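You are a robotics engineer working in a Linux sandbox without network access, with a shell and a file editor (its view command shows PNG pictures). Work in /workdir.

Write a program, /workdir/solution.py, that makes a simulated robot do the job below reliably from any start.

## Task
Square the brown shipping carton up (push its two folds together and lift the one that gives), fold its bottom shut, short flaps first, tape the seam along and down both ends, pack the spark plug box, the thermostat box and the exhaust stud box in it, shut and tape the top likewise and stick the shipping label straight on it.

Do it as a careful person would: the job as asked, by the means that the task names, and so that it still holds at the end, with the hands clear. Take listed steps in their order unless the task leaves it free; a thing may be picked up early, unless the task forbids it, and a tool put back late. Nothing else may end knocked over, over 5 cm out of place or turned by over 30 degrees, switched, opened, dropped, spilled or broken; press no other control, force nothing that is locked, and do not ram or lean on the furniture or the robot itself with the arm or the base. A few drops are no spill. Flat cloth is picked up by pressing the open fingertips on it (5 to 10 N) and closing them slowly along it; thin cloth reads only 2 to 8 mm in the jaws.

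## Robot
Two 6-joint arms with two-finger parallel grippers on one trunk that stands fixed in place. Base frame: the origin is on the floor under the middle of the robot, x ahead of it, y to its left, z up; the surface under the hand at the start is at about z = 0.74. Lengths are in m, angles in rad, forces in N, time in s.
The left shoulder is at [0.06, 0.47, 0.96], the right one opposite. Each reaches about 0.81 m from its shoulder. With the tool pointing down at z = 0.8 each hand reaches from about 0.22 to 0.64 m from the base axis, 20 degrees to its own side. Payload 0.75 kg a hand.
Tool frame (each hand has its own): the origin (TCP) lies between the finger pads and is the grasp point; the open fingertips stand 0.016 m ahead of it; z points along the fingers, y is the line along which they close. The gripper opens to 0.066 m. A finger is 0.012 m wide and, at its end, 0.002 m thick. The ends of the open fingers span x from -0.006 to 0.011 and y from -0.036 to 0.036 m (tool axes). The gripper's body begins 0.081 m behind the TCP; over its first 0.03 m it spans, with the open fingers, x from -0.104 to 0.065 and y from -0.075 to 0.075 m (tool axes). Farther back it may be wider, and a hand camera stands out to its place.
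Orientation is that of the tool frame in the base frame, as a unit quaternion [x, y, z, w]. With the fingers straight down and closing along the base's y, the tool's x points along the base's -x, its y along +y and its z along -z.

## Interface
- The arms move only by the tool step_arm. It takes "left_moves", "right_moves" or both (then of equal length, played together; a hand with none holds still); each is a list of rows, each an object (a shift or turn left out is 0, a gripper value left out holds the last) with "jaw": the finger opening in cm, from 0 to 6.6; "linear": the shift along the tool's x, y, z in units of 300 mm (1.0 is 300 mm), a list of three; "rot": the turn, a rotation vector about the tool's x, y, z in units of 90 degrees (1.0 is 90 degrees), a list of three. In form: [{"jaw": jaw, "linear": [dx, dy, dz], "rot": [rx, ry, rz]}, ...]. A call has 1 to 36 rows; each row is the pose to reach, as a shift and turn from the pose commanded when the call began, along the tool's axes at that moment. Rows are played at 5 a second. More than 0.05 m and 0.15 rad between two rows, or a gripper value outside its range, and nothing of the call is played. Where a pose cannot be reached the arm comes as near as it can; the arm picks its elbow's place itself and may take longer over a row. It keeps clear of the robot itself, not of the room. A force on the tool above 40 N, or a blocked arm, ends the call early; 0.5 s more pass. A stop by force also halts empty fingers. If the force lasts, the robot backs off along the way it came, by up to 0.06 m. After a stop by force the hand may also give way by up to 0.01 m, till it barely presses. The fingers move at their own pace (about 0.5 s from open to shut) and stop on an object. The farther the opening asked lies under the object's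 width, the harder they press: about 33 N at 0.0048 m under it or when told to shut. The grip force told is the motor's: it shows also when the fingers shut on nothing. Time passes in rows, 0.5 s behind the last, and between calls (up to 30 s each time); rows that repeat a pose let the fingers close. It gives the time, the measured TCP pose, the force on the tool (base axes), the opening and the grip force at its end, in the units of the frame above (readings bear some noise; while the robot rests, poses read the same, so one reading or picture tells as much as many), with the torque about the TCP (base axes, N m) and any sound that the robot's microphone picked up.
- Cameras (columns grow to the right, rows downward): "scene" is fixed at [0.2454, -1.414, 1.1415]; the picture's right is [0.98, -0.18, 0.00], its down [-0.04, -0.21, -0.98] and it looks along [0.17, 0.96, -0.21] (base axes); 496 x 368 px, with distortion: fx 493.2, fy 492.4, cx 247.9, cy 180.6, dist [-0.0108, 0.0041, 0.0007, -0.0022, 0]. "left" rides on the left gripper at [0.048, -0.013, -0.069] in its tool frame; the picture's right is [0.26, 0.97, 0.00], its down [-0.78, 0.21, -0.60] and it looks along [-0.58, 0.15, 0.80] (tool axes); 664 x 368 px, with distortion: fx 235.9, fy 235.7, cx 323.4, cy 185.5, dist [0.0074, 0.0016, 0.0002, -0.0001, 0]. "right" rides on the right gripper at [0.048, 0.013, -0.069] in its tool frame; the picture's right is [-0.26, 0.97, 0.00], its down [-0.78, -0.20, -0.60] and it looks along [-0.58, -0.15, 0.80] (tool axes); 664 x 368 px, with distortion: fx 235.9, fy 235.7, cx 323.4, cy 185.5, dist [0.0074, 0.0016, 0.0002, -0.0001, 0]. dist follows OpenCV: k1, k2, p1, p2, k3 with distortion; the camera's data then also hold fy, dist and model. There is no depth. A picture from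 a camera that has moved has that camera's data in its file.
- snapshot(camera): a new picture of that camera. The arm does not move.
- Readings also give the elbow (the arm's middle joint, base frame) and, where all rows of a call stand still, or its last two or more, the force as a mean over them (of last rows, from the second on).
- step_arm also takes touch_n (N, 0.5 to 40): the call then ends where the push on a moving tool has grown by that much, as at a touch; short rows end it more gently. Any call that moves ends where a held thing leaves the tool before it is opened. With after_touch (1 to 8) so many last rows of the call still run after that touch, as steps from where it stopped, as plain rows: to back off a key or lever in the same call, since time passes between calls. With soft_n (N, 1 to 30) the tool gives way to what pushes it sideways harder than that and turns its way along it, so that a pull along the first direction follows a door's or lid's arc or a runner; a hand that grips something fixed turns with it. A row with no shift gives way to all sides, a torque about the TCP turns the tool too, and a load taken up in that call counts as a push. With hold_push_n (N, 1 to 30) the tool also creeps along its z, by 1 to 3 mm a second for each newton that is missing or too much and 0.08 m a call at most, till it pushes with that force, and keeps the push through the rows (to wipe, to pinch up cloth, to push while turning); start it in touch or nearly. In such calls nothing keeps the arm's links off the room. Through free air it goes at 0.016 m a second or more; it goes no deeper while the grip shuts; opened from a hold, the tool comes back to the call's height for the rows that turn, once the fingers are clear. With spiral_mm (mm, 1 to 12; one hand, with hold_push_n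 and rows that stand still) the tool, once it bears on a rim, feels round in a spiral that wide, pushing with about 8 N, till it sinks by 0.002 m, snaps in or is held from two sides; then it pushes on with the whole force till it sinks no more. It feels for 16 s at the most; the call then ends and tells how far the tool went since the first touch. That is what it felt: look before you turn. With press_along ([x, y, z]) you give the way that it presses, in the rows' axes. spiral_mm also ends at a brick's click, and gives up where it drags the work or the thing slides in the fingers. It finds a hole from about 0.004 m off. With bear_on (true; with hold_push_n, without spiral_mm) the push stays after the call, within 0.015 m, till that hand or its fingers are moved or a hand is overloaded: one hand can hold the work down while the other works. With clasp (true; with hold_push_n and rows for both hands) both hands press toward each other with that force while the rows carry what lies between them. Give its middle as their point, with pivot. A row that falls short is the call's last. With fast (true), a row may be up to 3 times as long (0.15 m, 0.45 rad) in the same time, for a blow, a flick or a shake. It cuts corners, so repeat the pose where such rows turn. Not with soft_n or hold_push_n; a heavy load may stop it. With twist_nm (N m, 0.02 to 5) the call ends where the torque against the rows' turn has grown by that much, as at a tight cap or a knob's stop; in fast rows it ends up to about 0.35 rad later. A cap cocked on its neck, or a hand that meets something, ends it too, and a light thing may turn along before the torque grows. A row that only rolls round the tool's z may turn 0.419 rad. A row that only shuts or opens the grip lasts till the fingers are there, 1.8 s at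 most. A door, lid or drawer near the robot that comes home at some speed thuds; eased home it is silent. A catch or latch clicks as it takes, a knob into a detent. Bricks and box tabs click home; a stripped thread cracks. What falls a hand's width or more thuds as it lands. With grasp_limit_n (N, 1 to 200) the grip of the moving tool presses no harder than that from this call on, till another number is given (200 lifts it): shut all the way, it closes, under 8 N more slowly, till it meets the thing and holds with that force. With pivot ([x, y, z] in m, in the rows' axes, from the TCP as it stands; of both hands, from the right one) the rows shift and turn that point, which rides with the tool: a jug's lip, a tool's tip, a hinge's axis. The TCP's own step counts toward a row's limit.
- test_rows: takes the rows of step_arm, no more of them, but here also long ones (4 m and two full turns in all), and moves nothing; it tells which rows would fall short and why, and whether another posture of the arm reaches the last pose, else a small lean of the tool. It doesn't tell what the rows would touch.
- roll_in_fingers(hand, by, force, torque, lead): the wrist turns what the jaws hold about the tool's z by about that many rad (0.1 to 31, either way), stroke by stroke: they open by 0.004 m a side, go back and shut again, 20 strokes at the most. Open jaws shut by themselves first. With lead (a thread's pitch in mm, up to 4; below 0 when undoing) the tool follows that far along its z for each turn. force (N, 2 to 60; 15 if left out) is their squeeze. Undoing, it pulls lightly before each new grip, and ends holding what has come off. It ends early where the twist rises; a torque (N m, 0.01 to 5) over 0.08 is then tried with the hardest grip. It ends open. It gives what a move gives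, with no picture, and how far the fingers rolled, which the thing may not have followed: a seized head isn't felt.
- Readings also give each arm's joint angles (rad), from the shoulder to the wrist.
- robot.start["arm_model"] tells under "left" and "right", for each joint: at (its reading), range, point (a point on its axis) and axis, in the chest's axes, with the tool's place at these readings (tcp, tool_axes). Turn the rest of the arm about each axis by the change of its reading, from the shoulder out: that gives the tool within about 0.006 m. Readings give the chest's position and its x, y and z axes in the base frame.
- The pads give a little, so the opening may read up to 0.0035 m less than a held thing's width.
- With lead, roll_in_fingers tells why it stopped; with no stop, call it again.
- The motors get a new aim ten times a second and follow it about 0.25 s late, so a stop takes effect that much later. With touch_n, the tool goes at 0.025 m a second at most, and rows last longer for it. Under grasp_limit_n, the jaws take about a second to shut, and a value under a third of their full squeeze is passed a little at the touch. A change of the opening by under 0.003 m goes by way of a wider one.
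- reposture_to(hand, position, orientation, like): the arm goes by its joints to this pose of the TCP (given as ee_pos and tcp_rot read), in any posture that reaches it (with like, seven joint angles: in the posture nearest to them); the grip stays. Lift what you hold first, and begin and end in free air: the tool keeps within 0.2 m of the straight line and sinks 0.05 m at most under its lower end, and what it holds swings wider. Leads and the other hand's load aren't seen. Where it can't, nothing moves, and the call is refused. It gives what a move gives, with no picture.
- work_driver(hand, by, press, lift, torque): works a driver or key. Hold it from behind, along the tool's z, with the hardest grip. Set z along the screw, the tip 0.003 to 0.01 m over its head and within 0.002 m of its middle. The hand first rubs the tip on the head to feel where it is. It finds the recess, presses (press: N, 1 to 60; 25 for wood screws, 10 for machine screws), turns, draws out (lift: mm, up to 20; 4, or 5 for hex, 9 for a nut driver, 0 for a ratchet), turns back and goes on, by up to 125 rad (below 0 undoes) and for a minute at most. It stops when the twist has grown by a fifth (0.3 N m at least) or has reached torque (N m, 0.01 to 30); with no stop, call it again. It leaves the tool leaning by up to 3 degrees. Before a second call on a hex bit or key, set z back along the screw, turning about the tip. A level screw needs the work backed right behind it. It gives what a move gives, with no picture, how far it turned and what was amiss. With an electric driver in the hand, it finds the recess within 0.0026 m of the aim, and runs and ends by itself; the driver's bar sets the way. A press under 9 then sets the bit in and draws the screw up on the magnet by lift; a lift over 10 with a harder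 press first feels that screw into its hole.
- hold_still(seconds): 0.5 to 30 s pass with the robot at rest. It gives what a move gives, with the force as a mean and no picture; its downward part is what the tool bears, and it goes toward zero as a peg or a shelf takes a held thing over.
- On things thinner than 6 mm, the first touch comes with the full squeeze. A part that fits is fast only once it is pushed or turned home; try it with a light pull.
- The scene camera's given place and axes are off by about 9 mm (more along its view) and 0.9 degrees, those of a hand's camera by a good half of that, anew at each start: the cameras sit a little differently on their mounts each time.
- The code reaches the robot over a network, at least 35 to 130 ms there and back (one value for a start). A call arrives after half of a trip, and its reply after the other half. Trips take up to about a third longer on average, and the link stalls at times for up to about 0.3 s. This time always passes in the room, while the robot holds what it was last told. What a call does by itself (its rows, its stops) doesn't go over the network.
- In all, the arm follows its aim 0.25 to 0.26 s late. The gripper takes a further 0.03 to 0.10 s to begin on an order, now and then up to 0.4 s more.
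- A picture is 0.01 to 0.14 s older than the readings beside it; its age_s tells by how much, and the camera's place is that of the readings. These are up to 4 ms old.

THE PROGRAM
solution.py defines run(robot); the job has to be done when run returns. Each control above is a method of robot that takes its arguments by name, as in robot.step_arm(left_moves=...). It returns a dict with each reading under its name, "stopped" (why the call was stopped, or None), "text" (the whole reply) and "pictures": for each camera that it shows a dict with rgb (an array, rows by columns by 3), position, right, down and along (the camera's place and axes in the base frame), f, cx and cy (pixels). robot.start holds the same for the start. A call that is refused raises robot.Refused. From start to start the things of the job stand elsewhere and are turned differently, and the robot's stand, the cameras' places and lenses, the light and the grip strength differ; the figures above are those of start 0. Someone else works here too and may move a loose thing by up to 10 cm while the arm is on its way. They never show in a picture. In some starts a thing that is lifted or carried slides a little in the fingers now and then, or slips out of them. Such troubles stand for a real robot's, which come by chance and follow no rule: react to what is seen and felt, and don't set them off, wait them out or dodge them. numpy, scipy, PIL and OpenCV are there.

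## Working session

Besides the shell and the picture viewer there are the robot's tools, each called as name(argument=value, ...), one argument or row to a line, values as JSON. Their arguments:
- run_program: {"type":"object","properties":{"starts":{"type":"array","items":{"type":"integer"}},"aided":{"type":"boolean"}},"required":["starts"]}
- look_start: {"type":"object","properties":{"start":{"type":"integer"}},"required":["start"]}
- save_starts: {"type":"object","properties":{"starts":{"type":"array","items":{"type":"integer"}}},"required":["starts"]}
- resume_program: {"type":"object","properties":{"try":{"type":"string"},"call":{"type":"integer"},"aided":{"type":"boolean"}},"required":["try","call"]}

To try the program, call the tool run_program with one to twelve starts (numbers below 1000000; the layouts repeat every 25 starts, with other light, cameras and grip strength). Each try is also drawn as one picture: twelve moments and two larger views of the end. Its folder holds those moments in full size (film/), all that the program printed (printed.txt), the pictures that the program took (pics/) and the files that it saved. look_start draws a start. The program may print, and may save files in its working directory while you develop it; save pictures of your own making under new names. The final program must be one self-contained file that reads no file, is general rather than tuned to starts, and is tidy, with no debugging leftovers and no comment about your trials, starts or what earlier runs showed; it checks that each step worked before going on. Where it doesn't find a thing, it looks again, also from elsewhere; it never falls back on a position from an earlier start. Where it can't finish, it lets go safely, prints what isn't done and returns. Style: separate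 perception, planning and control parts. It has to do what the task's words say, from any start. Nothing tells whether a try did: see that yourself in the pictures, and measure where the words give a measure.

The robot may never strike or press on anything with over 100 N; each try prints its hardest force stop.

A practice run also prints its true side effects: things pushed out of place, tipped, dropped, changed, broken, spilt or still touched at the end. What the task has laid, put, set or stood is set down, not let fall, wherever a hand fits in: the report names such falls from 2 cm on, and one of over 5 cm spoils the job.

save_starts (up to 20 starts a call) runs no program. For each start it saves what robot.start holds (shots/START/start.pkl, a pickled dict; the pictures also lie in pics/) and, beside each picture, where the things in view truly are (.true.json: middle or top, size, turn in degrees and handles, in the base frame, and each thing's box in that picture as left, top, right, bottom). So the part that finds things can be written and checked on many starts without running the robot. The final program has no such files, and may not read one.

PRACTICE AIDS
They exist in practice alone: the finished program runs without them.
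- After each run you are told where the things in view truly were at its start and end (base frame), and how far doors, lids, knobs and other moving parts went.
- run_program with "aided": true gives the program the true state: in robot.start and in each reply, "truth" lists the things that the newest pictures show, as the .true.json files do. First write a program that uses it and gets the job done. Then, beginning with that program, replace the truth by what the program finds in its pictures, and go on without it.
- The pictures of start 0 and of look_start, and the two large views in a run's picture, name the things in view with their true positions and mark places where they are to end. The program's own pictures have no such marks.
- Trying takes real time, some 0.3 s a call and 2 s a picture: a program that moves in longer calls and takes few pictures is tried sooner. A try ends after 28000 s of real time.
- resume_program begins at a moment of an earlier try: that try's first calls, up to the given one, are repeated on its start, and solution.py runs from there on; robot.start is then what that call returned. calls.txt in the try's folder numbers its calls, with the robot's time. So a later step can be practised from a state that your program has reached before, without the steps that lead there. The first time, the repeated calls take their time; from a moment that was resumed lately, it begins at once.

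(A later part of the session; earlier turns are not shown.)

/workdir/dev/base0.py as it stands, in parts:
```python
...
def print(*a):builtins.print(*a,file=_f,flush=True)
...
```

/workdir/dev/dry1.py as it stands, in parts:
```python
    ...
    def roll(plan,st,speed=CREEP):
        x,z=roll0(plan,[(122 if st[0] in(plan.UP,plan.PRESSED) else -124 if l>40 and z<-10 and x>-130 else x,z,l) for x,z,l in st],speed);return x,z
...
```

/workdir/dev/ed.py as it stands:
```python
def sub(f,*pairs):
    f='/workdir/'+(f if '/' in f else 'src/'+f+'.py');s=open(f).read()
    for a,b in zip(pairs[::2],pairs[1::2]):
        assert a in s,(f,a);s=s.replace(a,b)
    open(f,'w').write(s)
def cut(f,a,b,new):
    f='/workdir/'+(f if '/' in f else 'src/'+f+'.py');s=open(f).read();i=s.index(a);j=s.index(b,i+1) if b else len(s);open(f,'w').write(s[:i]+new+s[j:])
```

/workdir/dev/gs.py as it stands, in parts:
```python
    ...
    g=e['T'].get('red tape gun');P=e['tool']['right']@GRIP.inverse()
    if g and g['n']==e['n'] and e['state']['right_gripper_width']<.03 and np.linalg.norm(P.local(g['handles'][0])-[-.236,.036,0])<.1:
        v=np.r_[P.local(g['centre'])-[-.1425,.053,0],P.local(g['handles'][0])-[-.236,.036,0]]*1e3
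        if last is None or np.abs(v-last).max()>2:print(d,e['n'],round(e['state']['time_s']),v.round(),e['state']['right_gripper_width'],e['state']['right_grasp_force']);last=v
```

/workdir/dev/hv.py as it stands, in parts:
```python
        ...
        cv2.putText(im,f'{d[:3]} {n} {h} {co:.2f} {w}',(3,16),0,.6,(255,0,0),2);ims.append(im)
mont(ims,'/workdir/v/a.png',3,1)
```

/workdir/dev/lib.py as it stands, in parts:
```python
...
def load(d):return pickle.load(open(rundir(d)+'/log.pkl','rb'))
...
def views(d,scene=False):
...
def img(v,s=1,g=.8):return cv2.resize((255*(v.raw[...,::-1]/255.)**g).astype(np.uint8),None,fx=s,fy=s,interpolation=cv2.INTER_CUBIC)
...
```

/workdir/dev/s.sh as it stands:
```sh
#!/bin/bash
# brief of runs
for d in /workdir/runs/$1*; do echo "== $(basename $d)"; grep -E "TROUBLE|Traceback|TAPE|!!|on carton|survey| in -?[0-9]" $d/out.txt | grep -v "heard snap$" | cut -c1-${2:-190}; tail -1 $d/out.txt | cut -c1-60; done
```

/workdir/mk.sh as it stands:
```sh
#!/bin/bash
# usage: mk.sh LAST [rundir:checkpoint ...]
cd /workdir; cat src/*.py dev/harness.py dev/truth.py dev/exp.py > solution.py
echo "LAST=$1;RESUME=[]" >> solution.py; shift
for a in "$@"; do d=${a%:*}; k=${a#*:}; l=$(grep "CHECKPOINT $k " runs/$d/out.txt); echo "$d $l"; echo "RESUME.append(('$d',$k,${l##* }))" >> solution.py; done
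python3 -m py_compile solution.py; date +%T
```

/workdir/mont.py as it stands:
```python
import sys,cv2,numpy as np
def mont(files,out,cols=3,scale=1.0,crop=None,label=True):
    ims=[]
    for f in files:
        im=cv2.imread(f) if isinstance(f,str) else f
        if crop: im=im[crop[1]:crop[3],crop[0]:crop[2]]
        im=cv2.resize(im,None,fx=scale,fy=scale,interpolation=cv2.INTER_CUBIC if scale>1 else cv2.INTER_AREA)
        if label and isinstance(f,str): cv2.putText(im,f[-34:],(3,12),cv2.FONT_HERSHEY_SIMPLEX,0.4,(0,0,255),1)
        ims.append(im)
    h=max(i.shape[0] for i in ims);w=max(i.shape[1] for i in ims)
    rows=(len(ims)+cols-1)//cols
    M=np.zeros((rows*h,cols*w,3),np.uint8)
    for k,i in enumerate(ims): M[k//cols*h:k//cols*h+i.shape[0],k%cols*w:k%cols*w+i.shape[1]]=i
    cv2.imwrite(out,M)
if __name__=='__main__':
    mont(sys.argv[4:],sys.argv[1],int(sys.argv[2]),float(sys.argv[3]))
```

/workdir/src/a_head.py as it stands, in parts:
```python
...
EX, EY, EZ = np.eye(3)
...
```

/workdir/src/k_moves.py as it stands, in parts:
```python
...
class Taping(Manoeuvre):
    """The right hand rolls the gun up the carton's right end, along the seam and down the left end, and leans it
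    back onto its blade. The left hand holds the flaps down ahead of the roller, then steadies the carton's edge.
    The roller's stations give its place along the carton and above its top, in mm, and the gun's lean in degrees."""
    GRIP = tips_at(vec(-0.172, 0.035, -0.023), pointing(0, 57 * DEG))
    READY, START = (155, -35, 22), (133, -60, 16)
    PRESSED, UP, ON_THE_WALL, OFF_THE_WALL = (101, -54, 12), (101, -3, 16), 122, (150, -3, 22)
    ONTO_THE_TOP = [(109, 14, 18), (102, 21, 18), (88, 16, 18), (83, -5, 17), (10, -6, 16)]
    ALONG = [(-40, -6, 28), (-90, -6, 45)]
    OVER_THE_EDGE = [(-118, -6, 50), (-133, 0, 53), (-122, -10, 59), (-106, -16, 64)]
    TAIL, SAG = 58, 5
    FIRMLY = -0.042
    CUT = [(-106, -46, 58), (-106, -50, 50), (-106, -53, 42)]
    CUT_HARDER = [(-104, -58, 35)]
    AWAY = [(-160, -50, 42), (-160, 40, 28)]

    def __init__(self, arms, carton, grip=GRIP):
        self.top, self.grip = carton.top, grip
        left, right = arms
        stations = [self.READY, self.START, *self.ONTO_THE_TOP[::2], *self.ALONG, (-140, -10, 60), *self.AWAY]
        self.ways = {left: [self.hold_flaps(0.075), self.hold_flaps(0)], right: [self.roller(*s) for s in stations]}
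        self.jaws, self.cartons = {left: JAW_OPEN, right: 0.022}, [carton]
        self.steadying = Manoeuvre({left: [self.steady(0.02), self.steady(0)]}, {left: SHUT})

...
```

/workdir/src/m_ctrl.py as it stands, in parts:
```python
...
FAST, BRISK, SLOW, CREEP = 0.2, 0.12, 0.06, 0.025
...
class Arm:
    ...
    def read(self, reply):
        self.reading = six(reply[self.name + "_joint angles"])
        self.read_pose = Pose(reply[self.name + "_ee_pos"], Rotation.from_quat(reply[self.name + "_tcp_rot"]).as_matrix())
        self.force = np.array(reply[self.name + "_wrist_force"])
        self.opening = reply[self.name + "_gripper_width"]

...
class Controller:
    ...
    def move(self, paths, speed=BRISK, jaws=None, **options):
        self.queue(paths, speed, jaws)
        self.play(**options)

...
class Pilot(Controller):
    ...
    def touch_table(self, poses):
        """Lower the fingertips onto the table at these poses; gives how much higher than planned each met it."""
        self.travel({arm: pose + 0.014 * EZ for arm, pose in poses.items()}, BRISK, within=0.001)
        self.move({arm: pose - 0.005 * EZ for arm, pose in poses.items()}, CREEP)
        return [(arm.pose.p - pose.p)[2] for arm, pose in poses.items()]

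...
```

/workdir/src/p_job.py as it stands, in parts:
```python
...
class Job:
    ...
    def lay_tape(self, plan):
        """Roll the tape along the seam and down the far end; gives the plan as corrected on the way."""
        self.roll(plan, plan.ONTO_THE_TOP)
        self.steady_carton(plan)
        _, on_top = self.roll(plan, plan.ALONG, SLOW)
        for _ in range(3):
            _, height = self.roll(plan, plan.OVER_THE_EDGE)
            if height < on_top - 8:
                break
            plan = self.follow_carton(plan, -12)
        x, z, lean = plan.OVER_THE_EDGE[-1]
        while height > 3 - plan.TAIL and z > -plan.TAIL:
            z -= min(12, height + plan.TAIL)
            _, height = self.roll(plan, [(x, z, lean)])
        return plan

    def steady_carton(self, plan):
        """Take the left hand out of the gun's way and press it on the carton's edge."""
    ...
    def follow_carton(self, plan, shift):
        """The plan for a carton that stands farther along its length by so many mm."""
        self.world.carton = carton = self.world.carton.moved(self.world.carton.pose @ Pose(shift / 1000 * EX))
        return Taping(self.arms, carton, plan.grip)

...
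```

```bash
cd /workdir && export OMP_NUM_THREADS=1 && cat > /tmp/e.py <<'E'
exec(open('/workdir/dev/ed.py').read())
sub('m_ctrl','''        self.move({arm: pose - 0.005 * EZ for arm, pose in poses.items()}, CREEP)
''','''        for depth in (0.002, 0.005):
            with suppress(Blocked):
                self.move({arm: pose - depth * EZ for arm, pose in poses.items() if arm.force[2] < 18}, CREEP)
''')
sub('k_moves','''    ONTO_THE_TOP = [(109, 14, 18), (102, 21, 18), (88, 16, 18), (83, -5, 17), (10, -6, 16)]
    ALONG = [(-40, -6, 28), (-90, -6, 45)]
    OVER_THE_EDGE = [(-118, -6, 50), (-133, 0, 53), (-122, -10, 59), (-106, -16, 64)]
    TAIL, SAG = 58, 5
''','''    ONTO_THE_TOP, ON_THE_TOP = [(109, 14, 18), (102, 21, 18), (88, 16, 18), (83, -2, 17)], 8
    ALONG = [(10, -4, 15), (-45, -4, 13), (-100, -4, 13)]
    OVER_THE_EDGE = [(-106, -2, 32), (-118, -2, 50), (-133, 0, 53), (-122, -10, 59), (-106, -16, 64)]
    TAIL, SAG = 50, 5
''','''*self.ONTO_THE_TOP[::2], *self.ALONG, (-140''','''*self.ONTO_THE_TOP[::2], *self.ALONG[::2], self.OVER_THE_EDGE[1], (-140''',
'''        stations = [self.READY, self.START, *self.ONTO_THE_TOP[::2], *self.ALONG[::2], self.OVER_THE_EDGE[1], (-140, -10, 60), *self.AWAY]
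''','''        stations = [self.READY, self.START, *self.ONTO_THE_TOP[::2], *self.ALONG[::2], (-90, -6, 45), (-140, -10, 60), *self.AWAY]
''')
sub('p_job','''        self.roll(plan, plan.ONTO_THE_TOP)
        self.steady_carton(plan)
        _, on_top = self.roll(plan, plan.ALONG, SLOW)
        for _ in range(3):
            _, height = self.roll(plan, plan.OVER_THE_EDGE)
            if height < on_top - 8:
                break
            plan = self.follow_carton(plan, -12)
        x, z, lean = plan.OVER_THE_EDGE[-1]
''','''        _, height = self.roll(plan, plan.ONTO_THE_TOP)
        plan.grip -= np.clip(height - plan.ON_THE_TOP, -8, 8) / 1000 * EX
        self.roll(plan, plan.ALONG[:1])
        self.steady_carton(plan)
        self.roll(plan, plan.ALONG[1:])
        x, z, lean = plan.OVER_THE_EDGE[-1]
        for _ in range(3):
            _, height = self.roll(plan, plan.OVER_THE_EDGE)
            if height < z:
                break
            plan = self.follow_carton(plan, -12)
''')
E
python3 /tmp/e.py && cat dev/dry1.py | head -60; timeout 500 python3 dev/dry1.py 3 2>&1 | tail -5 | cut -c1-300;  ./mk.sh 14
```

```text
exec(open('/workdir/dev/lib.py').read())
import traceback
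def probe(*a):pass
def where(): return '<'.join('%s:%d'%(f.name,f.lineno) for f in traceback.extract_tb(sys.exc_info()[2])[:0:-1])
def job(s):
    global note
    out=[];note=lambda *a:out.append(' '.join(map(str,a))) if a[0]!='TAPE' else 0
    W=pickle.load(open('/workdir/worlds/%d.pkl'%s,'rb'))
    class Fake:
        Refused=RuntimeError;start=START;t=0;n=0;p=0;hops=0
        def step_arm(s,**k):
            r={k:v for k,v in START.items() if 'reach' not in k};s.t+=.6+.2*len(k.get('left_moves',[]));s.n+=1;r['stopped']=None;r['heard']='snap rip';r['left_wrist_force']=[0,0,18]
            for a in J.arms:
                r[a.name+'_joint angles']=list(np.insert(a.goal,2,0));w=0;tip=a.aim(FINGERTIP)
                r[a.name+'_ee_pos']=a.aim.p;r[a.name+'_tcp_rot']=Rotation.from_matrix(a.aim.R).as_quat()
                for b in J.world.goods.values():
                    if b.distance(tip)<0:w=b.size[0]
                if J.world.gun and GUN.at(J.world.gun).distance(tip)<.01:w=.022
                if a.jaw==0 and 0<a.opening<.06 and not w and getattr(a,'held',0):w=a.opening
                if a.jaw==0 and not w and J.world.carton and J.world.carton.panels()[6].distance(tip)<.03 and not J.world.carton.upright:w=.003
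                a.held=w if a.jaw==0 else 0
                r[a.name+'_gripper_width']=max(a.jaw,w)
            return r
        def reposture_to(s,**k):s.hops+=1;s.t+=2;return s.step_arm()
    R=Fake();J=Job(R);L=J.lookout;w=J.world
    def look(arm):J.pilot.play();R.p+=1
    J.pilot.look=look
    def survey():w.__dict__.update({k:v for k,v in W.__dict__.items()});L.calibration=Calibration([]);L.calibration.places.append(vec(*W.flat.p[:2],W.flat.yaw));L.calibration.relocate=lambda v:True
    L.survey=survey
    G=globals();G['track_carton']=lambda v,g,gun,t:(g[0],0);G['carton_has_moved']=lambda *a:False;G['gun_lies_at']=G['shows_in_carton']=lambda *a:True;G['track_gun']=lambda v,e:e;G['measure_tape']=lambda *a:(1,[.05,.05])
    G['find_goods']=lambda name,views,table,floor=0:w.goods.get(name) if not floor else Block(w.carton.pose,GOODS[name][1]);G['find_gun']=lambda v,table:w.gun;G['find_feeder']=lambda v,table:w.feeder;G['find_label']=lambda v,expected,m:expected
    G['flap_angle']=lambda *a:np.pi/2
    def clasp(plan,sq):
        J.pilot.move({a:plan.clasp(a,0,.012) for a in J.arms});J.pilot.move({a:plan.clasp(a,0,-.004) for a in J.arms});return -.004
    J.pilot.clasp=clasp
    roll0=J.roll
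    def roll(plan,st,speed=CREEP):
        x,z=roll0(plan,[(122 if st[0] in(plan.UP,plan.PRESSED) else -124 if l>40 and z<-10 and x>-130 else x,z,l) for x,z,l in st],speed);return x,z
    J.roll=roll
    exec(open('/workdir/dev/dry_patch.py').read(),{**G,**locals()})
    t0=time.time();ts=[]
    try:
        for k,(what,step) in enumerate(J.steps()):J.insist(step,1);ts.append(round(R.t))
    except Exception as e:out.append('END %d %s %r'%(k,where(),e))
    if not J.manoeuvres:return str((s,out))
    out.insert(0,'merit %.1f %s'%(min(m.merit(w.furniture) for m in J.manoeuvres),' '.join(perr(p,Pose())[:-2] for p in(J.squaring_station,J.folding_station,J.taping_station,w.carton.pose))))
    return '%d: %s calls %d pics %d hops %d cpu %d %s'%(s,ts[-1],R.n,R.p,R.hops,time.time()-t0,' '.join(out[:1]+out[1:][-1:]))
print(*pmap(job,list(map(int,sys.argv[1:])) or sorted(int(f[:-4]) for f in os.listdir('/workdir/worlds'))),sep='\n')
3: 839 calls 320 pics 78 hops 2 cpu 34 merit 0.2 430,-200,-90 405,0,-67 400,-170,-59 400,-170,-59
04:52:23
```

run_program(
  starts=[25,27],
  aided=true,
)

```text
start 25: the program ran to its end; ended at 1036 s after 555 calls; force stops 0; side effects: none; picture: runs/056_start25/film.png
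truly, at the start (base frame, m): brown shipping carton middle [0.437, -0.207, 0.742], turned -77.0 degrees; spark plug box middle [0.338, 0.032, 0.76], turned 40.0 degrees; brown shipping carton inside top [0.394, -0.217, 0.818], turned -77.0 degrees; thermostat box middle [0.354, 0.176, 0.76], turned -137.0 degrees; exhaust stud box middle [0.534, 0.161, 0.755], turned 66.0 degrees; shipping label middle [0.582, -0.002, 0.815], turned -63.0 degrees; brown shipping carton left bottom flap middle [0.346, -0.192, 0.748], turned to 0.0 degrees (shut 90.0, open 0.0); brown shipping carton front bottom flap middle [0.351, -0.228, 0.742], turned to 0.0 degrees (shut 90.0, open 0.0); brown shipping carton left wall middle [0.429, -0.173, 0.748], turned to 2.0 degrees (shut 90.0, open 0.0); brown shipping carton back bottom flap middle [0.386, -0.373, 0.751], turned to 0.0 degrees (shut 90.0, open 0.0); brown shipping carton back wall middle [0.472, -0.353, 0.751], turned to 178.0 degrees (shut 90.0, open 0.0); brown shipping carton left top flap middle [0.511, -0.153, 0.748], turned to 0.0 degrees (shut 90.0, open 0.0); brown shipping carton front top flap middle [0.523, -0.186, 0.742], turned to 0.0 degrees (shut 90.0, open 0.0); brown shipping carton right bottom flap middle [0.397, -0.407, 0.744], turned to -0.0 degrees (shut 90.0, open 0.0); brown shipping carton right wall middle [0.48, -0.387, 0.744], turned to 2.0 degrees (shut 90.0, open 0.0); brown shipping carton back top flap middle [0.558, -0.332, 0.751], turned to 0.0 degrees (shut 90.0, open 0.0)
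truly, at the end (base frame, m): brown shipping carton middle [0.436, 0.083, 0.792], turned -89.0 degrees; shipping label middle [0.323, 0.052, 0.845], turned 0.0 degrees; brown shipping carton left top flap middle [0.36, 0.153, 0.839], turned to 89.9 degrees (shut 90.0, open 0.0); brown shipping carton left wall middle [0.358, 0.191, 0.792], turned to 87.4 degrees (shut 90.0, open 0.0); red tape gun middle [0.465, -0.59, 0.769], turned 9.0 degrees; brown shipping carton front top flap middle [0.397, 0.083, 0.843], turned to 90.2 degrees (shut 90.0, open 0.0); brown shipping carton back top flap middle [0.32, 0.075, 0.843], turned to 90.1 degrees (shut 90.0, open 0.0); brown shipping carton back wall middle [0.282, 0.075, 0.792], turned to 92.6 degrees (shut 90.0, open 0.0)
truly, parts that move: brown shipping carton left bottom flap turns from 90 (shut) to 0 (open) degrees: 0 at the start, 0 to 151.1 on the way, 89.7 at the end; brown shipping carton front bottom flap turns from 90 (shut) to 0 (open) degrees: 0 at the start, -1.5 to 90.3 on the way, 90 at the end; brown shipping carton left wall turns from 90 (shut) to 0 (open) degrees: 2 at the start, 2 to 134.3 on the way, 87.4 at the end; brown shipping carton back bottom flap turns from 90 (shut) to 0 (open) degrees: 0 at the start, -14.5 to 90.4 on the way, 90 at the end; brown shipping carton back wall turns from 90 (shut) to 0 (open) degrees: 178 at the start, 45.7 to 178 on the way, 92.6 at the end; brown shipping carton left top flap turns from 90 (shut) to 0 (open) degrees: 0 at the start, 0 to 150 on the way, 89.9 at the end; brown shipping carton front top flap turns from 90 (shut) to 0 (open) degrees: 0 at the start, -102.5 to 90.3 on the way, 90.2 at the end; brown shipping carton right bottom flap turns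 from 90 (shut) to 0 (open) degrees: -0 at the start, -0 to 150.4 on the way, 89.7 at the end
ok 14

start 27: the program ran to its end; ended at 1120 s after 548 calls; force stops 0; side effects: none; picture: runs/056_start27/film.png
truly, at the start (base frame, m): brown shipping carton middle [0.416, -0.079, 0.742], turned -101.0 degrees; spark plug box middle [0.552, 0.275, 0.76], turned 171.0 degrees; brown shipping carton inside top [0.372, -0.07, 0.818], turned -101.0 degrees; thermostat box middle [0.351, 0.173, 0.76], turned 173.0 degrees; exhaust stud box middle [0.495, 0.115, 0.755], turned 145.0 degrees; shipping label middle [0.627, 0.085, 0.815], turned -66.0 degrees; brown shipping carton back bottom flap middle [0.299, -0.208, 0.751], turned to 0.0 degrees (shut 90.0, open 0.0); brown shipping carton front bottom flap middle [0.329, -0.061, 0.742], turned to 0.0 degrees (shut 90.0, open 0.0); brown shipping carton left bottom flap middle [0.34, -0.028, 0.748], turned to 0.0 degrees (shut 90.0, open 0.0); brown shipping carton back wall middle [0.387, -0.226, 0.751], turned to 178.0 degrees (shut 90.0, open 0.0); brown shipping carton left wall middle [0.423, -0.044, 0.748], turned to 2.0 degrees (shut 90.0, open 0.0); brown shipping carton back top flap middle [0.474, -0.243, 0.751], turned to 0.0 degrees (shut 90.0, open 0.0); brown shipping carton front top flap middle [0.503, -0.096, 0.742], turned to 0.0 degrees (shut 90.0, open 0.0); brown shipping carton left top flap middle [0.506, -0.061, 0.748], turned to 0.0 degrees (shut 90.0, open 0.0); label feeder middle [0.657, 0.099, 0.777], turned -66.0 degrees
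truly, at the end (base frame, m): brown shipping carton middle [0.31, -0.212, 0.866], turned -59.0 degrees; spark plug box middle [0.552, 0.275, 0.76], turned 171.0 degrees; brown shipping carton inside top [0.375, -0.172, 0.911], turned -59.0 degrees; thermostat box middle [0.371, 0.376, 0.76], turned 179.0 degrees; exhaust stud box middle [0.504, 0.391, 0.755], turned 90.0 degrees; shipping label middle [0.627, 0.085, 0.815], turned -66.0 degrees; brown shipping carton left bottom flap middle [0.337, -0.113, 0.913], turned to 90.3 degrees (shut 90.0, open 0.0); brown shipping carton right bottom flap middle [0.417, -0.237, 0.912], turned to 91.1 degrees (shut 90.0, open 0.0); brown shipping carton left wall middle [0.319, -0.079, 0.866], turned to 87.4 degrees (shut 90.0, open 0.0); brown shipping carton right wall middle [0.435, -0.27, 0.866], turned to 87.4 degrees (shut 90.0, open 0.0); brown shipping carton front bottom flap middle [0.342, -0.192, 0.917], turned to 90.0 degrees (shut 90.0, open 0.0); brown shipping carton back bottom flap middle [0.412, -0.157, 0.917], turned to 90.3 degrees (shut 90.0, open 0.0); brown shipping carton left top flap middle [0.319, -0.079, 0.782], turned to 0.0 degrees (shut 90.0, open 0.0); brown shipping carton back wall middle [0.444, -0.137, 0.866], turned to 92.6 degrees (shut 90.0, open 0.0); brown shipping carton right top flap middle [0.435, -0.27, 0.782], turned to 0.1 degrees (shut 90.0, open 0.0); brown shipping carton front top flap middle [0.31, -0.212, 0.778], turned to 0.7 degrees (shut 90.0, open 0.0)
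truly, parts that move: brown shipping carton back bottom flap turns from 90 (shut) to 0 (open) degrees: 0 at the start, -12.7 to 90.4 on the way, 90.3 at the end; brown shipping carton front bottom flap turns from 90 (shut) to 0 (open) degrees: 0 at the start, -1.5 to 90.3 on the way, 90 at the end; brown shipping carton left bottom flap turns from 90 (shut) to 0 (open) degrees: 0 at the start, 0 to 151 on the way, 90.3 at the end; brown shipping carton back wall turns from 90 (shut) to 0 (open) degrees: 178 at the start, 46.3 to 178 on the way, 92.6 at the end; brown shipping carton left wall turns from 90 (shut) to 0 (open) degrees: 2 at the start, 2 to 133.7 on the way, 87.4 at the end; brown shipping carton back top flap turns from 90 (shut) to 0 (open) degrees: 0 at the start, 0 to 2.7 on the way, 0.2 at the end; brown shipping carton front top flap turns from 90 (shut) to 0 (open) degrees: 0 at the start, -1.4 to 1.4 on the way, 0.7 at the end; brown shipping carton left top flap turns from 90 (shut) to 0 (open) degrees: 0 at the start, 0 to 0 on the way, 0 at the end
5 Failure('the tape does not cover the seam and both ends')
```

```bash
cd /workdir; dev/s.sh 056; for s in 25 27; do grep -h "roll \|held gun\|snap" runs/056_start$s/out.txt | grep -v "roll 10[29],\|roll 88\|roll -160\|,-46,58\|,-50,50" | sed 's/ fl 90,90//; s/^\[[0-9]* [0-9]*s\] //' | cut -c1-110; done
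```

```text
== 056_start25
[33 55s] survey flat (455,-280,746 -77) 2,-1,-0.0 gun 0,-1,-0.1 feeder 1,0,0.1 1,-2,0.1 2,-1,-0.5 2,-2,-0.1 st (370,-180,740 -90) (360,20,740 -75) (380,-170,740 -59)
[148 258s] !! stopped in row 4 (left hand) the held thing left the tool; the commanded pose is now the measured one
[272 507s] TAPE 1.0 [0.044 0.062]
[321 596s] spark (330,10,767 14) tilt 0 err None in -1,-34,-26
[334 615s] !! stopped in row 3 (left hand) the held thing left the tool; the commanded pose is now the measured one
[334 615s] TROUBLE Blocked('the left hand has lost its hold') play:2099<move:2103<travel:2107<go:2160<put_in:2711<pack:2697
[367 669s] exhau (405,-14,762 -77) tilt 0 err None in 40,34,-31
[388 701s] therm (389,46,766 104) tilt 5 err None in -22,32,-27
[483 889s] !! heard snap, rip
[504 939s] TAPE 1.0 [0.074 0.074]
[553 1032s] label (323,52,845 90) tilt 0 err 1,0,0.9 on carton 27,-36,-1 -1
[554 1033s] CHECKPOINT 14 1033.0
== 056_start27
[33 55s] survey flat (401,-152,746 -101) 1,1,0.1 gun 1,3,0.8 feeder -2,2,0.9 -2,4,2.0 -1,4,1.4 0,1,-0.2 st (390,-180,740 -90) (360,20,740 -75) (380,-170,740 -59)
[116 217s] !! stopped in row 5 (left hand) the held thing left the tool; the commanded pose is now the measured one
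[209 384s] TROUBLE Failure("the tape's end does not stick") anchor_tape:2788<tape_seam:2725
[215 406s] !! stopped in row 25 (right hand) the force on the tool changed by as much as was asked; the commanded pose now lies on the row's line, as far a
[225 423s] TAPE 0.0 [0 0]
[297 586s] !! stopped in row 25 (right hand) the force on the tool changed by as much as was asked; the commanded pose now lies on the row's line, as far a
[307 599s] TAPE 1.0 [0.044 0 ]
[307 599s] TROUBLE Failure('the tape does not cover the seam and both ends') tape_seam:2728
[315 611s] TAPE 1.0 [0.042 0 ]
[386 772s] TAPE 1.0 [0.044 0 ]
[386 772s] TROUBLE Failure('the tape does not cover the seam and both ends') tape_seam:2728
[394 784s] TAPE 1.0 [0.042 0 ]
[455 931s] !! stopped in row 22 (right hand) the force on the tool changed by as much as was asked; the commanded pose now lies on the row's line, as far a
[465 944s] TAPE 1.0 [0.042 0.006]
[465 944s] TROUBLE Failure('the tape does not cover the seam and both ends') tape_seam:2728
[473 956s] TAPE 1.0 [0.042 0 ]
[533 1103s] !! stopped in row 21 (right hand) the force on the tool changed by as much as was asked; the commanded pose now lies on the row's line, as far a
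[543 1117s] TAPE 1.0 [0.042 0 ]
[543 1117s] TROUBLE Failure('the tape does not cover the seam and both ends') tape_seam:2728
[545 1120s] Traceback tape_seam:2728<insist:2423 Failure('the tape does not cover the seam and both ends')
[545 1120s] Traceback tape_seam:2728<insist:2423 Failure('th
held gun true -2,-3,-3 seen -3,0,-5
roll 101,-54,12 K -1,-1,-1 true 128,0,-58 read 121,1,-56 lean 17,-1 F 10,2,-13
roll 101,-3,16 K -3,1,-1 true 118,-1,1 read 112,5,1 lean 20,-1 F 5,1,-12
roll 83,-2,17 K -3,1,-1 true 84,4,8 read 84,12,9 lean 18,-1 F -1,10,16
roll 10,-4,15 K -3,0,-1 true 17,2,8 read 17,8,9 lean 16,-1 F 7,-8,3
roll -45,-4,13 K -3,0,-1 true -38,3,9 read -39,8,8 lean 14,0 F 8,-9,3
roll -100,-4,13 K -3,1,-1 true -93,5,9 read -94,9,8 lean 14,0 F 8,-8,4
roll -106,-2,32 K -3,1,-1 true -99,3,8 read -101,6,8 lean 34,-1 F 10,-8,2
roll -118,-2,50 K -3,1,-1 true -102,1,8 read -109,4,3 lean 55,-2 F 17,-10,-1
roll -133,0,53 K -3,1,-1 true -134,0,-15 read -132,-2,-13 lean 52,-2 F 18,-11,-6
roll -122,-10,59 K -3,1,-1 true -127,-2,-30 read -126,-4,-27 lean 57,-2 F 3,-2,-1
roll -106,-16,64 K -3,1,-1 true -126,-3,-46 read -114,0,-33 lean 57,-3 F -9,3,1
roll -106,-28,64 K -3,1,-1 true -124,-3,-57 read -115,1,-44 lean 57,-3 F -8,0,1
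roll -106,-34,64 K -3,1,-1 true -126,-3,-64 read -115,0,-50 lean 57,-3 F -7,0,2
!! heard snap
roll -106,-53,42 K -3,1,-1 true -131,0,-63 read -115,1,-55 lean 35,-2 F -19,11,-3
held gun true -1,-3,-3 seen -1,0,-7
roll 101,-54,12 K -2,-1,-2 true 125,2,-52 read 121,4,-54 lean 17,-1 F 4,1,-10
roll 101,-3,16 K -1,-1,-2 true 119,3,1 read 115,6,0 lean 20,0 F 7,2,-11
roll 83,-2,17 K -1,-1,-2 true 84,7,8 read 88,10,7 lean 18,1 F -1,0,10
roll 10,-4,15 K -1,-1,-2 true 18,10,8 read 20,13,7 lean 17,1 F 7,-10,2
roll -45,-4,13 K -1,-1,-2 true -44,6,8 read -40,11,8 lean 13,1 F 8,-8,5
roll -100,-4,13 K -1,-1,-2 true -100,8,8 read -96,14,8 lean 13,1 F 10,-8,4
roll -106,-2,32 K -1,-1,-2 true -103,6,7 read -100,11,7 lean 33,0 F 13,-9,0
roll -118,-2,50 K -1,-1,-2 true -113,4,7 read -113,10,7 lean 52,0 F 16,-10,1
roll -133,0,53 K -1,-1,-2 true -131,0,-2 read -131,8,-3 lean 54,-1 F 20,-11,-3
roll -122,-10,59 K -1,-1,-2 true -127,1,-16 read -125,7,-15 lean 58,-1 F 18,-10,-2
roll -106,-16,64 K -1,-1,-2 true -127,-4,-35 read -116,9,-23 lean 58,-2 F -8,1,1
roll -106,-28,64 K -1,-1,-2 true -127,-3,-47 read -115,9,-36 lean 58,-2 F 12,-11,1
!! heard snap, rip
roll -106,-40,64 K -1,-1,-2 true -126,-2,-57 read -115,11,-46 lean 57,-2 F 8,-8,1
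roll -106,-44,64 K -1,-1,-2 true -127,-2,-63 read -115,11,-51 lean 57,-2 F -8,1,3
!! heard snap
roll -106,-53,42 K -1,-1,-2 true -132,-4,-56 read -115,9,-50 lean 35,-2 F -18,10,-8
held gun true 11,-1,-5 seen 6,0,-9
roll 101,-54,12 K 0,-4,-1 true 131,4,-58 read 114,2,-55 lean 20,0 F 8,3,-15
roll 101,-3,16 K 9,-4,-1 true 123,4,-2 read 111,4,-2 lean 25,0 F 3,2,-13
roll 101,-54,12 K 9,-4,-1 true 135,12,-58 read 120,3,-54 lean 22,3 F 8,2,-17
roll 101,-3,16 K 11,-4,-1 true 121,11,-1 read 109,6,1 lean 25,2 F 5,2,-12
roll 101,-54,12 K 11,-4,-1 true 137,17,-58 read 121,7,-53 lean 23,3 F 9,3,-16
roll 101,-3,16 K 12,-4,-1 true 122,12,-1 read 109,6,3 lean 25,3 F 5,2,-12
held gun true 6,-4,-12 seen 2,0,-16
roll 101,-54,12 K 0,-3,-1 true 128,1,-58 read 116,1,-56 lean 19,-1 F 9,1,-15
roll 101,-3,16 K 6,-3,-1 true 123,8,-1 read 108,6,-1 lean 24,0 F 6,1,-12
roll 83,-2,17 K 6,-3,-1 true 79,13,8 read 82,16,12 lean 19,1 F -3,10,19
roll 10,-4,15 K 6,-3,-1 true 10,3,8 read 13,7,8 lean 18,0 F 8,-8,2
roll -45,-4,13 K 5,-3,-1 true -43,5,9 read -41,9,9 lean 16,0 F 10,-8,3
roll -100,-4,13 K 5,-3,-1 true -97,2,8 read -97,9,9 lean 16,-1 F 12,-8,4
roll -106,-2,32 K 5,-3,-1 true -101,2,8 read -104,4,4 lean 38,0 F 12,-9,1
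roll -118,-2,50 K 5,-3,-1 true -108,-1,7 read -115,0,-5 lean 58,-1 F 21,-10,-3
roll -133,0,53 K 5,-3,-1 true -148,-9,-24 read -135,-2,-16 lean 51,-3 F 24,-13,-8
roll -122,-10,59 K 5,-3,-1 true -133,-12,-35 read -121,-4,-28 lean 57,-3 F -3,3,1
roll -106,-16,64 K 5,-3,-1 true -126,-13,-51 read -109,-2,-37 lean 59,-4 F -6,2,2
roll -106,-28,64 K 5,-3,-1 true -126,-12,-63 read -108,0,-49 lean 59,-4 F -7,2,1
roll -106,-53,42 K 5,-3,-1 true -133,-11,-72 read -112,-3,-63 lean 37,-3 F -23,11,-3
roll -104,-58,35 K 6,-3,-1 true -145,-8,-70 read -120,2,-62 lean 28,-3 F -23,11,1
roll -106,-53,42 K 6,-3,-1 true -136,-8,-73 read -112,0,-63 lean 36,-3 F -22,11,-3
roll -104,-58,35 K 6,-3,-1 true -143,-7,-69 read -120,0,-61 lean 28,-2 F -23,11,1
!! heard snap
held gun true 0,-3,-11 seen -2,0,-17
roll 101,-54,12 K -1,-4,-1 true 128,2,-57 read 114,3,-55 lean 19,-1 F 10,3,-14
roll 101,-3,16 K 7,-4,-1 true 120,4,1 read 109,7,2 lean 24,0 F 4,1,-12
roll 83,-2,17 K 7,-4,-1 true 76,6,8 read 85,15,12 lean 18,0 F -3,10,18
roll 10,-4,15 K 7,-4,-1 true 5,2,8 read 15,10,8 lean 16,0 F 8,-9,2
roll -45,-4,13 K 7,-4,-1 true -49,3,8 read -41,11,9 lean 15,0 F 9,-7,1
roll -100,-4,13 K 7,-4,-1 true -104,3,9 read -97,12,9 lean 15,0 F 9,-7,3
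roll -106,-2,32 K 7,-4,-1 true -110,-2,8 read -103,9,7 lean 35,-1 F 12,-8,0
roll -118,-2,50 K 7,-4,-1 true -135,-11,-16 read -122,1,-12 lean 48,-3 F 21,-11,-9
roll -133,0,53 K 7,-4,-1 true -149,-7,-15 read -136,6,-12 lean 52,-3 F 24,-12,-8
roll -122,-10,59 K 7,-4,-1 true -136,-12,-28 read -123,2,-24 lean 58,-3 F 4,-2,-1
roll -106,-16,64 K 7,-3,-1 true -126,-8,-38 read -111,5,-30 lean 60,-3 F -7,3,1
roll -106,-28,64 K 7,-4,-1 true -126,-9,-51 read -110,4,-42 lean 60,-3 F -5,0,1
roll -106,-36,64 K 7,-4,-1 true -126,-10,-60 read -109,4,-50 lean 60,-3 F -7,3,1
roll -106,-53,42 K 7,-4,-1 true -128,-11,-64 read -108,3,-58 lean 38,-4 F -20,12,-5
roll -104,-58,35 K 7,-4,-1 true -138,-8,-63 read -116,4,-58 lean 30,-2 F -22,10,-1
roll -106,-53,42 K 7,-3,-1 true -129,-11,-65 read -108,2,-59 lean 38,-3 F -20,13,-4
roll -104,-58,35 K 7,-4,-1 true -137,-8,-63 read -116,4,-58 lean 30,-2 F -21,10,0
!! heard snap
held gun true 2,-5,-11 seen 0,0,-17
roll 101,-54,12 K -1,-3,-1 true 130,2,-53 read 115,4,-52 lean 19,-1 F 7,2,-17
roll 101,-3,16 K 6,-3,-1 true 120,5,3 read 107,7,3 lean 23,0 F 3,2,-13
roll 83,-2,17 K 6,-3,-1 true 77,4,8 read 83,13,10 lean 18,-1 F -4,10,17
roll 10,-4,15 K 6,-3,-1 true 8,0,8 read 13,8,8 lean 17,-1 F 8,-8,1
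roll -45,-4,13 K 6,-3,-1 true -48,-2,9 read -41,10,8 lean 14,-1 F 9,-6,3
roll -100,-4,13 K 6,-3,-1 true -100,-4,9 read -95,10,9 lean 15,-2 F 10,-7,3
roll -106,-2,32 K 6,-3,-1 true -105,-6,9 read -105,5,5 lean 36,-2 F 12,-7,0
roll -118,-2,50 K 6,-3,-1 true -123,-10,-1 read -119,2,-5 lean 53,-2 F 17,-8,-4
roll -133,0,53 K 6,-3,-1 true -149,-12,-19 read -137,1,-15 lean 51,-3 F 23,-12,-8
roll -122,-10,59 K 6,-3,-1 true -133,-10,-31 read -122,1,-26 lean 58,-3 F -3,3,1
roll -106,-16,64 K 6,-3,-1 true -127,-13,-43 read -110,0,-33 lean 60,-3 F -7,3,1
roll -106,-28,64 K 6,-3,-1 true -125,-15,-53 read -111,0,-44 lean 60,-4 F -6,0,2
roll -106,-34,64 K 6,-3,-1 true -127,-15,-60 read -110,0,-50 lean 60,-4 F -7,1,2
roll -106,-53,42 K 6,-3,-1 true -129,-11,-64 read -109,2,-57 lean 38,-3 F -20,13,-4
roll -104,-58,35 K 6,-3,-1 true -137,-10,-62 read -115,2,-56 lean 30,-2 F -19,10,-1
roll -106,-53,42 K 6,-3,-1 true -130,-9,-65 read -108,1,-58 lean 37,-3 F -14,8,-7
roll -104,-58,35 K 6,-3,-1 true -137,-9,-63 read -115,3,-57 lean 30,-2 F -21,10,-2
!! heard snap
held gun true 8,-4,-15 seen 8,0,-20
roll 101,-54,12 K -1,-4,-1 true 129,4,-56 read 116,3,-57 lean 19,0 F 6,0,-16
roll 101,-3,16 K 5,-4,-1 true 121,6,1 read 107,5,-1 lean 24,1 F 6,0,-13
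roll 83,-2,17 K 5,-4,-1 true 76,12,8 read 82,15,11 lean 18,1 F -4,11,18
roll 10,-4,15 K 5,-5,-1 true 10,3,8 read 14,8,8 lean 18,0 F 9,-7,1
roll -45,-4,13 K 5,-5,-1 true -48,2,9 read -43,9,8 lean 15,0 F 4,-2,7
roll -100,-4,13 K 5,-5,-1 true -97,3,8 read -95,10,8 lean 16,0 F 13,-7,0
roll -106,-2,32 K 5,-5,-1 true -104,1,8 read -106,6,3 lean 37,0 F 13,-8,0
roll -118,-2,50 K 5,-5,-1 true -111,3,7 read -115,3,-4 lean 57,1 F 21,-10,-4
roll -133,0,53 K 5,-5,-1 true -153,-7,-24 read -138,-1,-16 lean 50,-1 F 24,-12,-9
roll -122,-10,59 K 5,-5,-1 true -137,-5,-37 read -123,0,-29 lean 57,-1 F 10,-5,-3
roll -106,-16,64 K 5,-5,-1 true -127,-12,-49 read -110,-1,-37 lean 60,-3 F 13,-7,-2
roll -106,-28,64 K 5,-5,-1 true -126,-9,-58 read -110,4,-46 lean 60,-3 F -8,1,1
roll -106,-32,64 K 5,-5,-1 true -127,-10,-63 read -110,2,-51 lean 60,-3 F -8,4,0
roll -106,-53,42 K 5,-5,-1 true -129,-10,-68 read -109,0,-61 lean 38,-3 F -22,13,-3
roll -104,-58,35 K 5,-5,-1 true -137,-10,-66 read -117,3,-60 lean 30,-3 F -23,11,0
roll -106,-53,42 K 5,-5,-1 true -129,-9,-68 read -109,1,-61 lean 38,-3 F -22,11,-4
roll -104,-58,35 K 5,-5,-1 true -141,-10,-66 read -117,2,-60 lean 29,-2 F -21,9,-1
!! heard snap
```

```bash
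cd /workdir && export OMP_NUM_THREADS=1 && cat > /tmp/a.py <<'E'
exec(open('/workdir/dev/lib.py').read())
V=views('056_start27');print([(v.n,v.chain.name[0]) for v in V if v.n>170])
ims=[img(v) for v in V if v.n in(306,307,464,542)]
cv2.imwrite('/workdir/v/a.png',np.vstack([np.hstack(ims[:2]),np.hstack(ims[2:])]))
del V
for d in('056_start27','056_start25'):
  print(d,' '.join('%d:%s:%.1f:%.0f'%(e['n'],e['r'].get('heard','').replace('rip','r').replace(', ',''),e['r']['right_gripper_width']*1e3,e['r']['right_grasp_force']) for e in load(d) if e['n']<390 and 'right_grasp_force' in e['r'] and e['r']['right_grasp_force']>12 and .018<e['r']['right_gripper_width']<.03 and e['r']['left_wrist_force'][2]>14))
E
python3 /tmp/a.py; grep "roll\|gun" runs/056_start27/out.txt | sed -n 10,38p | cut -c1-110
```

```text
[(172, 'l'), (173, 'r'), (175, 'r'), (177, 'r'), (190, 'l'), (194, 'l'), (219, 'r'), (221, 'l'), (222, 'r'), (224, 'l'), (225, 'r'), (229, 'l'), (240, 'l'), (241, 'r'), (243, 'r'), (245, 'r'), (257, 'l'), (259, 'l'), (301, 'r'), (303, 'l'), (304, 'r'), (306, 'l'), (307, 'r'), (311, 'l'), (312, 'r'), (314, 'l'), (315, 'r'), (317, 'r'), (319, 'r'), (332, 'l'), (335, 'l'), (380, 'r'), (382, 'l'), (383, 'r'), (385, 'l'), (386, 'r'), (390, 'l'), (391, 'r'), (393, 'l'), (394, 'r'), (396, 'r'), (398, 'r'), (411, 'l'), (413, 'l'), (459, 'r'), (461, 'l'), (462, 'r'), (464, 'l'), (465, 'r'), (469, 'l'), (470, 'r'), (472, 'l'), (473, 'r'), (475, 'r'), (477, 'r'), (490, 'l'), (493, 'l'), (537, 'r'), (539, 'l'), (540, 'r'), (542, 'l'), (543, 'r'), (547, 'l'), (548, 'r')]
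056_start27 197::22.0:21 198::22.0:21 199::22.5:21 200::22.7:21 201::22.0:21 202::22.0:21 203::22.0:21 204::22.7:21 205::23.0:21 206::22.0:21 207::22.0:21 208::23.0:22 209::23.0:21 262::22.0:22 263::22.0:21 264::23.0:21 265:rr:23.5:21 266::22.0:21 267::22.0:21 268::22.0:21 269:r:22.0:21 270:rr:22.0:21 274::22.0:22 275:rr:22.0:20 276:rr:22.2:21 277::22.5:21 278::23.5:22 279::22.2:21 280::22.2:21 281::23.0:21 282::23.0:21 283::23.0:21 284::23.0:21 285::23.0:21 286::23.0:21 287::23.0:21 288::23.0:21 289::23.0:21 290::23.0:22 291:snap:23.0:21 292::23.0:21 338::22.0:21 339::22.0:21 340::22.0:21 341::22.0:21 342::23.0:21 343:r:23.2:21 344:r:22.0:21 345::22.0:21 346::22.0:21 347:r:22.0:21 348:rr:22.0:21 352::22.0:21 353:rr:22.0:21 354:rr:22.0:21 355::22.0:21 356::22.2:21 357::22.2:21 358::22.2:21 359::22.5:21 360::22.5:21 361::22.7:21 362::22.7:20 363::22.7:21 364::22.7:21 365::22.7:21 366::22.7:21 367::22.7:21 368::22.7:21 369::22.7:21 370::22.7:21 371::22.5:21
056_start25 229::21.8:28 230::21.8:28 231::22.4:28 232:rr:22.4:28 233::21.8:29 234::21.8:28 235::21.8:28 236:r:21.8:28 237:rr:21.8:28 243:r:21.8:28 244:r:21.8:28 245:rr:21.8:28 246:r:21.8:28 247::22.4:27 248::21.8:28 249::21.8:28 250:r:23.2:27 251::23.2:28 252::23.2:28 253::23.2:28 254::23.2:28 255:snap:23.2:28 256::23.2:28 257::23.2:28
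[215 406s] gun down [0.005 -0.002 0.009] (357,-116,866 -54) t0 sk87 fl 53,91,53,91 l lag 0,0,0 F -3,-2,-3 r la
[219 413s] gun err 0,-3,-0.6
[243 446s] gun err -3,-3,-0.8
[257 474s] held gun true 6,-4,-12 seen 2,0,-16
[264 486s] roll 101,-54,12 K 0,-3,-1 true 128,1,-58 read 116,1,-56 lean 19,-1 F 9,1,-15 fl 90,90
[265 489s] roll 101,-3,16 K 6,-3,-1 true 123,8,-1 read 108,6,-1 lean 24,0 F 6,1,-12 fl 90,90
[266 490s] roll 109,14,18 K 6,-3,-1 true 101,10,9 read 104,4,14 lean 19,1 F 2,2,-13 fl 90,90
[267 491s] roll 102,21,18 K 6,-3,-1 true 90,10,14 read 95,4,19 lean 18,1 F 4,-13,-13 fl 90,90
[268 493s] roll 88,16,18 K 6,-3,-1 true 80,10,9 read 82,4,14 lean 19,1 F 3,1,2 fl 90,90
[269 495s] roll 83,-2,17 K 6,-3,-1 true 79,13,8 read 82,16,12 lean 19,1 F -3,10,19 fl 90,90
[270 498s] roll 10,-4,15 K 6,-3,-1 true 10,3,8 read 13,7,8 lean 18,0 F 8,-8,2 fl 90,90
[275 513s] roll -45,-4,13 K 5,-3,-1 true -43,5,9 read -41,9,9 lean 16,0 F 10,-8,3 fl 90,90
[276 516s] roll -100,-4,13 K 5,-3,-1 true -97,2,8 read -97,9,9 lean 16,-1 F 12,-8,4 fl 90,90
[277 521s] roll -106,-2,32 K 5,-3,-1 true -101,2,8 read -104,4,4 lean 38,0 F 12,-9,1 fl 90,90
[278 526s] roll -118,-2,50 K 5,-3,-1 true -108,-1,7 read -115,0,-5 lean 58,-1 F 21,-10,-3 fl 90,90
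[279 528s] roll -133,0,53 K 5,-3,-1 true -148,-9,-24 read -135,-2,-16 lean 51,-3 F 24,-13,-8 fl 90,90
[280 530s] roll -122,-10,59 K 5,-3,-1 true -133,-12,-35 read -121,-4,-28 lean 57,-3 F -3,3,1 fl 90,90
[281 532s] roll -106,-16,64 K 5,-3,-1 true -126,-13,-51 read -109,-2,-37 lean 59,-4 F -6,2,2 fl 90,90
[282 534s] roll -106,-28,64 K 5,-3,-1 true -126,-12,-63 read -108,0,-49 lean 59,-4 F -7,2,1 fl 90,90
[283 536s] roll -106,-46,58 K 5,-3,-1 true -126,-9,-73 read -107,1,-60 lean 53,-4 F -23,12,-6 fl 90,90
[284 539s] roll -106,-50,50 K 5,-3,-1 true -127,-12,-74 read -107,-2,-62 lean 45,-4 F -21,13,-7 fl 90,90
[285 542s] roll -106,-53,42 K 5,-3,-1 true -133,-11,-72 read -112,-3,-63 lean 37,-3 F -23,11,-3 fl 90,90
[286 544s] roll -104,-58,35 K 6,-3,-1 true -145,-8,-70 read -120,2,-62 lean 28,-3 F -23,11,1 fl 90,90
[287 550s] roll -106,-46,58 K 6,-3,-1 true -127,-7,-79 read -107,2,-63 lean 53,-4 F 21,-11,-5 fl 90,90
[288 553s] roll -106,-50,50 K 6,-3,-1 true -128,-10,-75 read -106,-1,-63 lean 44,-3 F -22,13,-6 fl 90,90
[289 556s] roll -106,-53,42 K 6,-3,-1 true -136,-8,-73 read -112,0,-63 lean 36,-3 F -22,11,-3 fl 90,90
[290 558s] roll -104,-58,35 K 6,-3,-1 true -143,-7,-69 read -120,0,-61 lean 28,-2 F -23,11,1 fl 90,90
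[291 563s] roll -160,-50,42 K 6,-3,-1 true -183,-6,-77 read -162,0,-66 lean 37,-3 F 22,-13,-6 fl 90,90
[297 586s] gun down [0.005 -0.008 0.006] (377,-174,866 -59) t0 sk87 fl 90,91,90,91 l lag 0,0,0 F -3,-1,-3 r la
```

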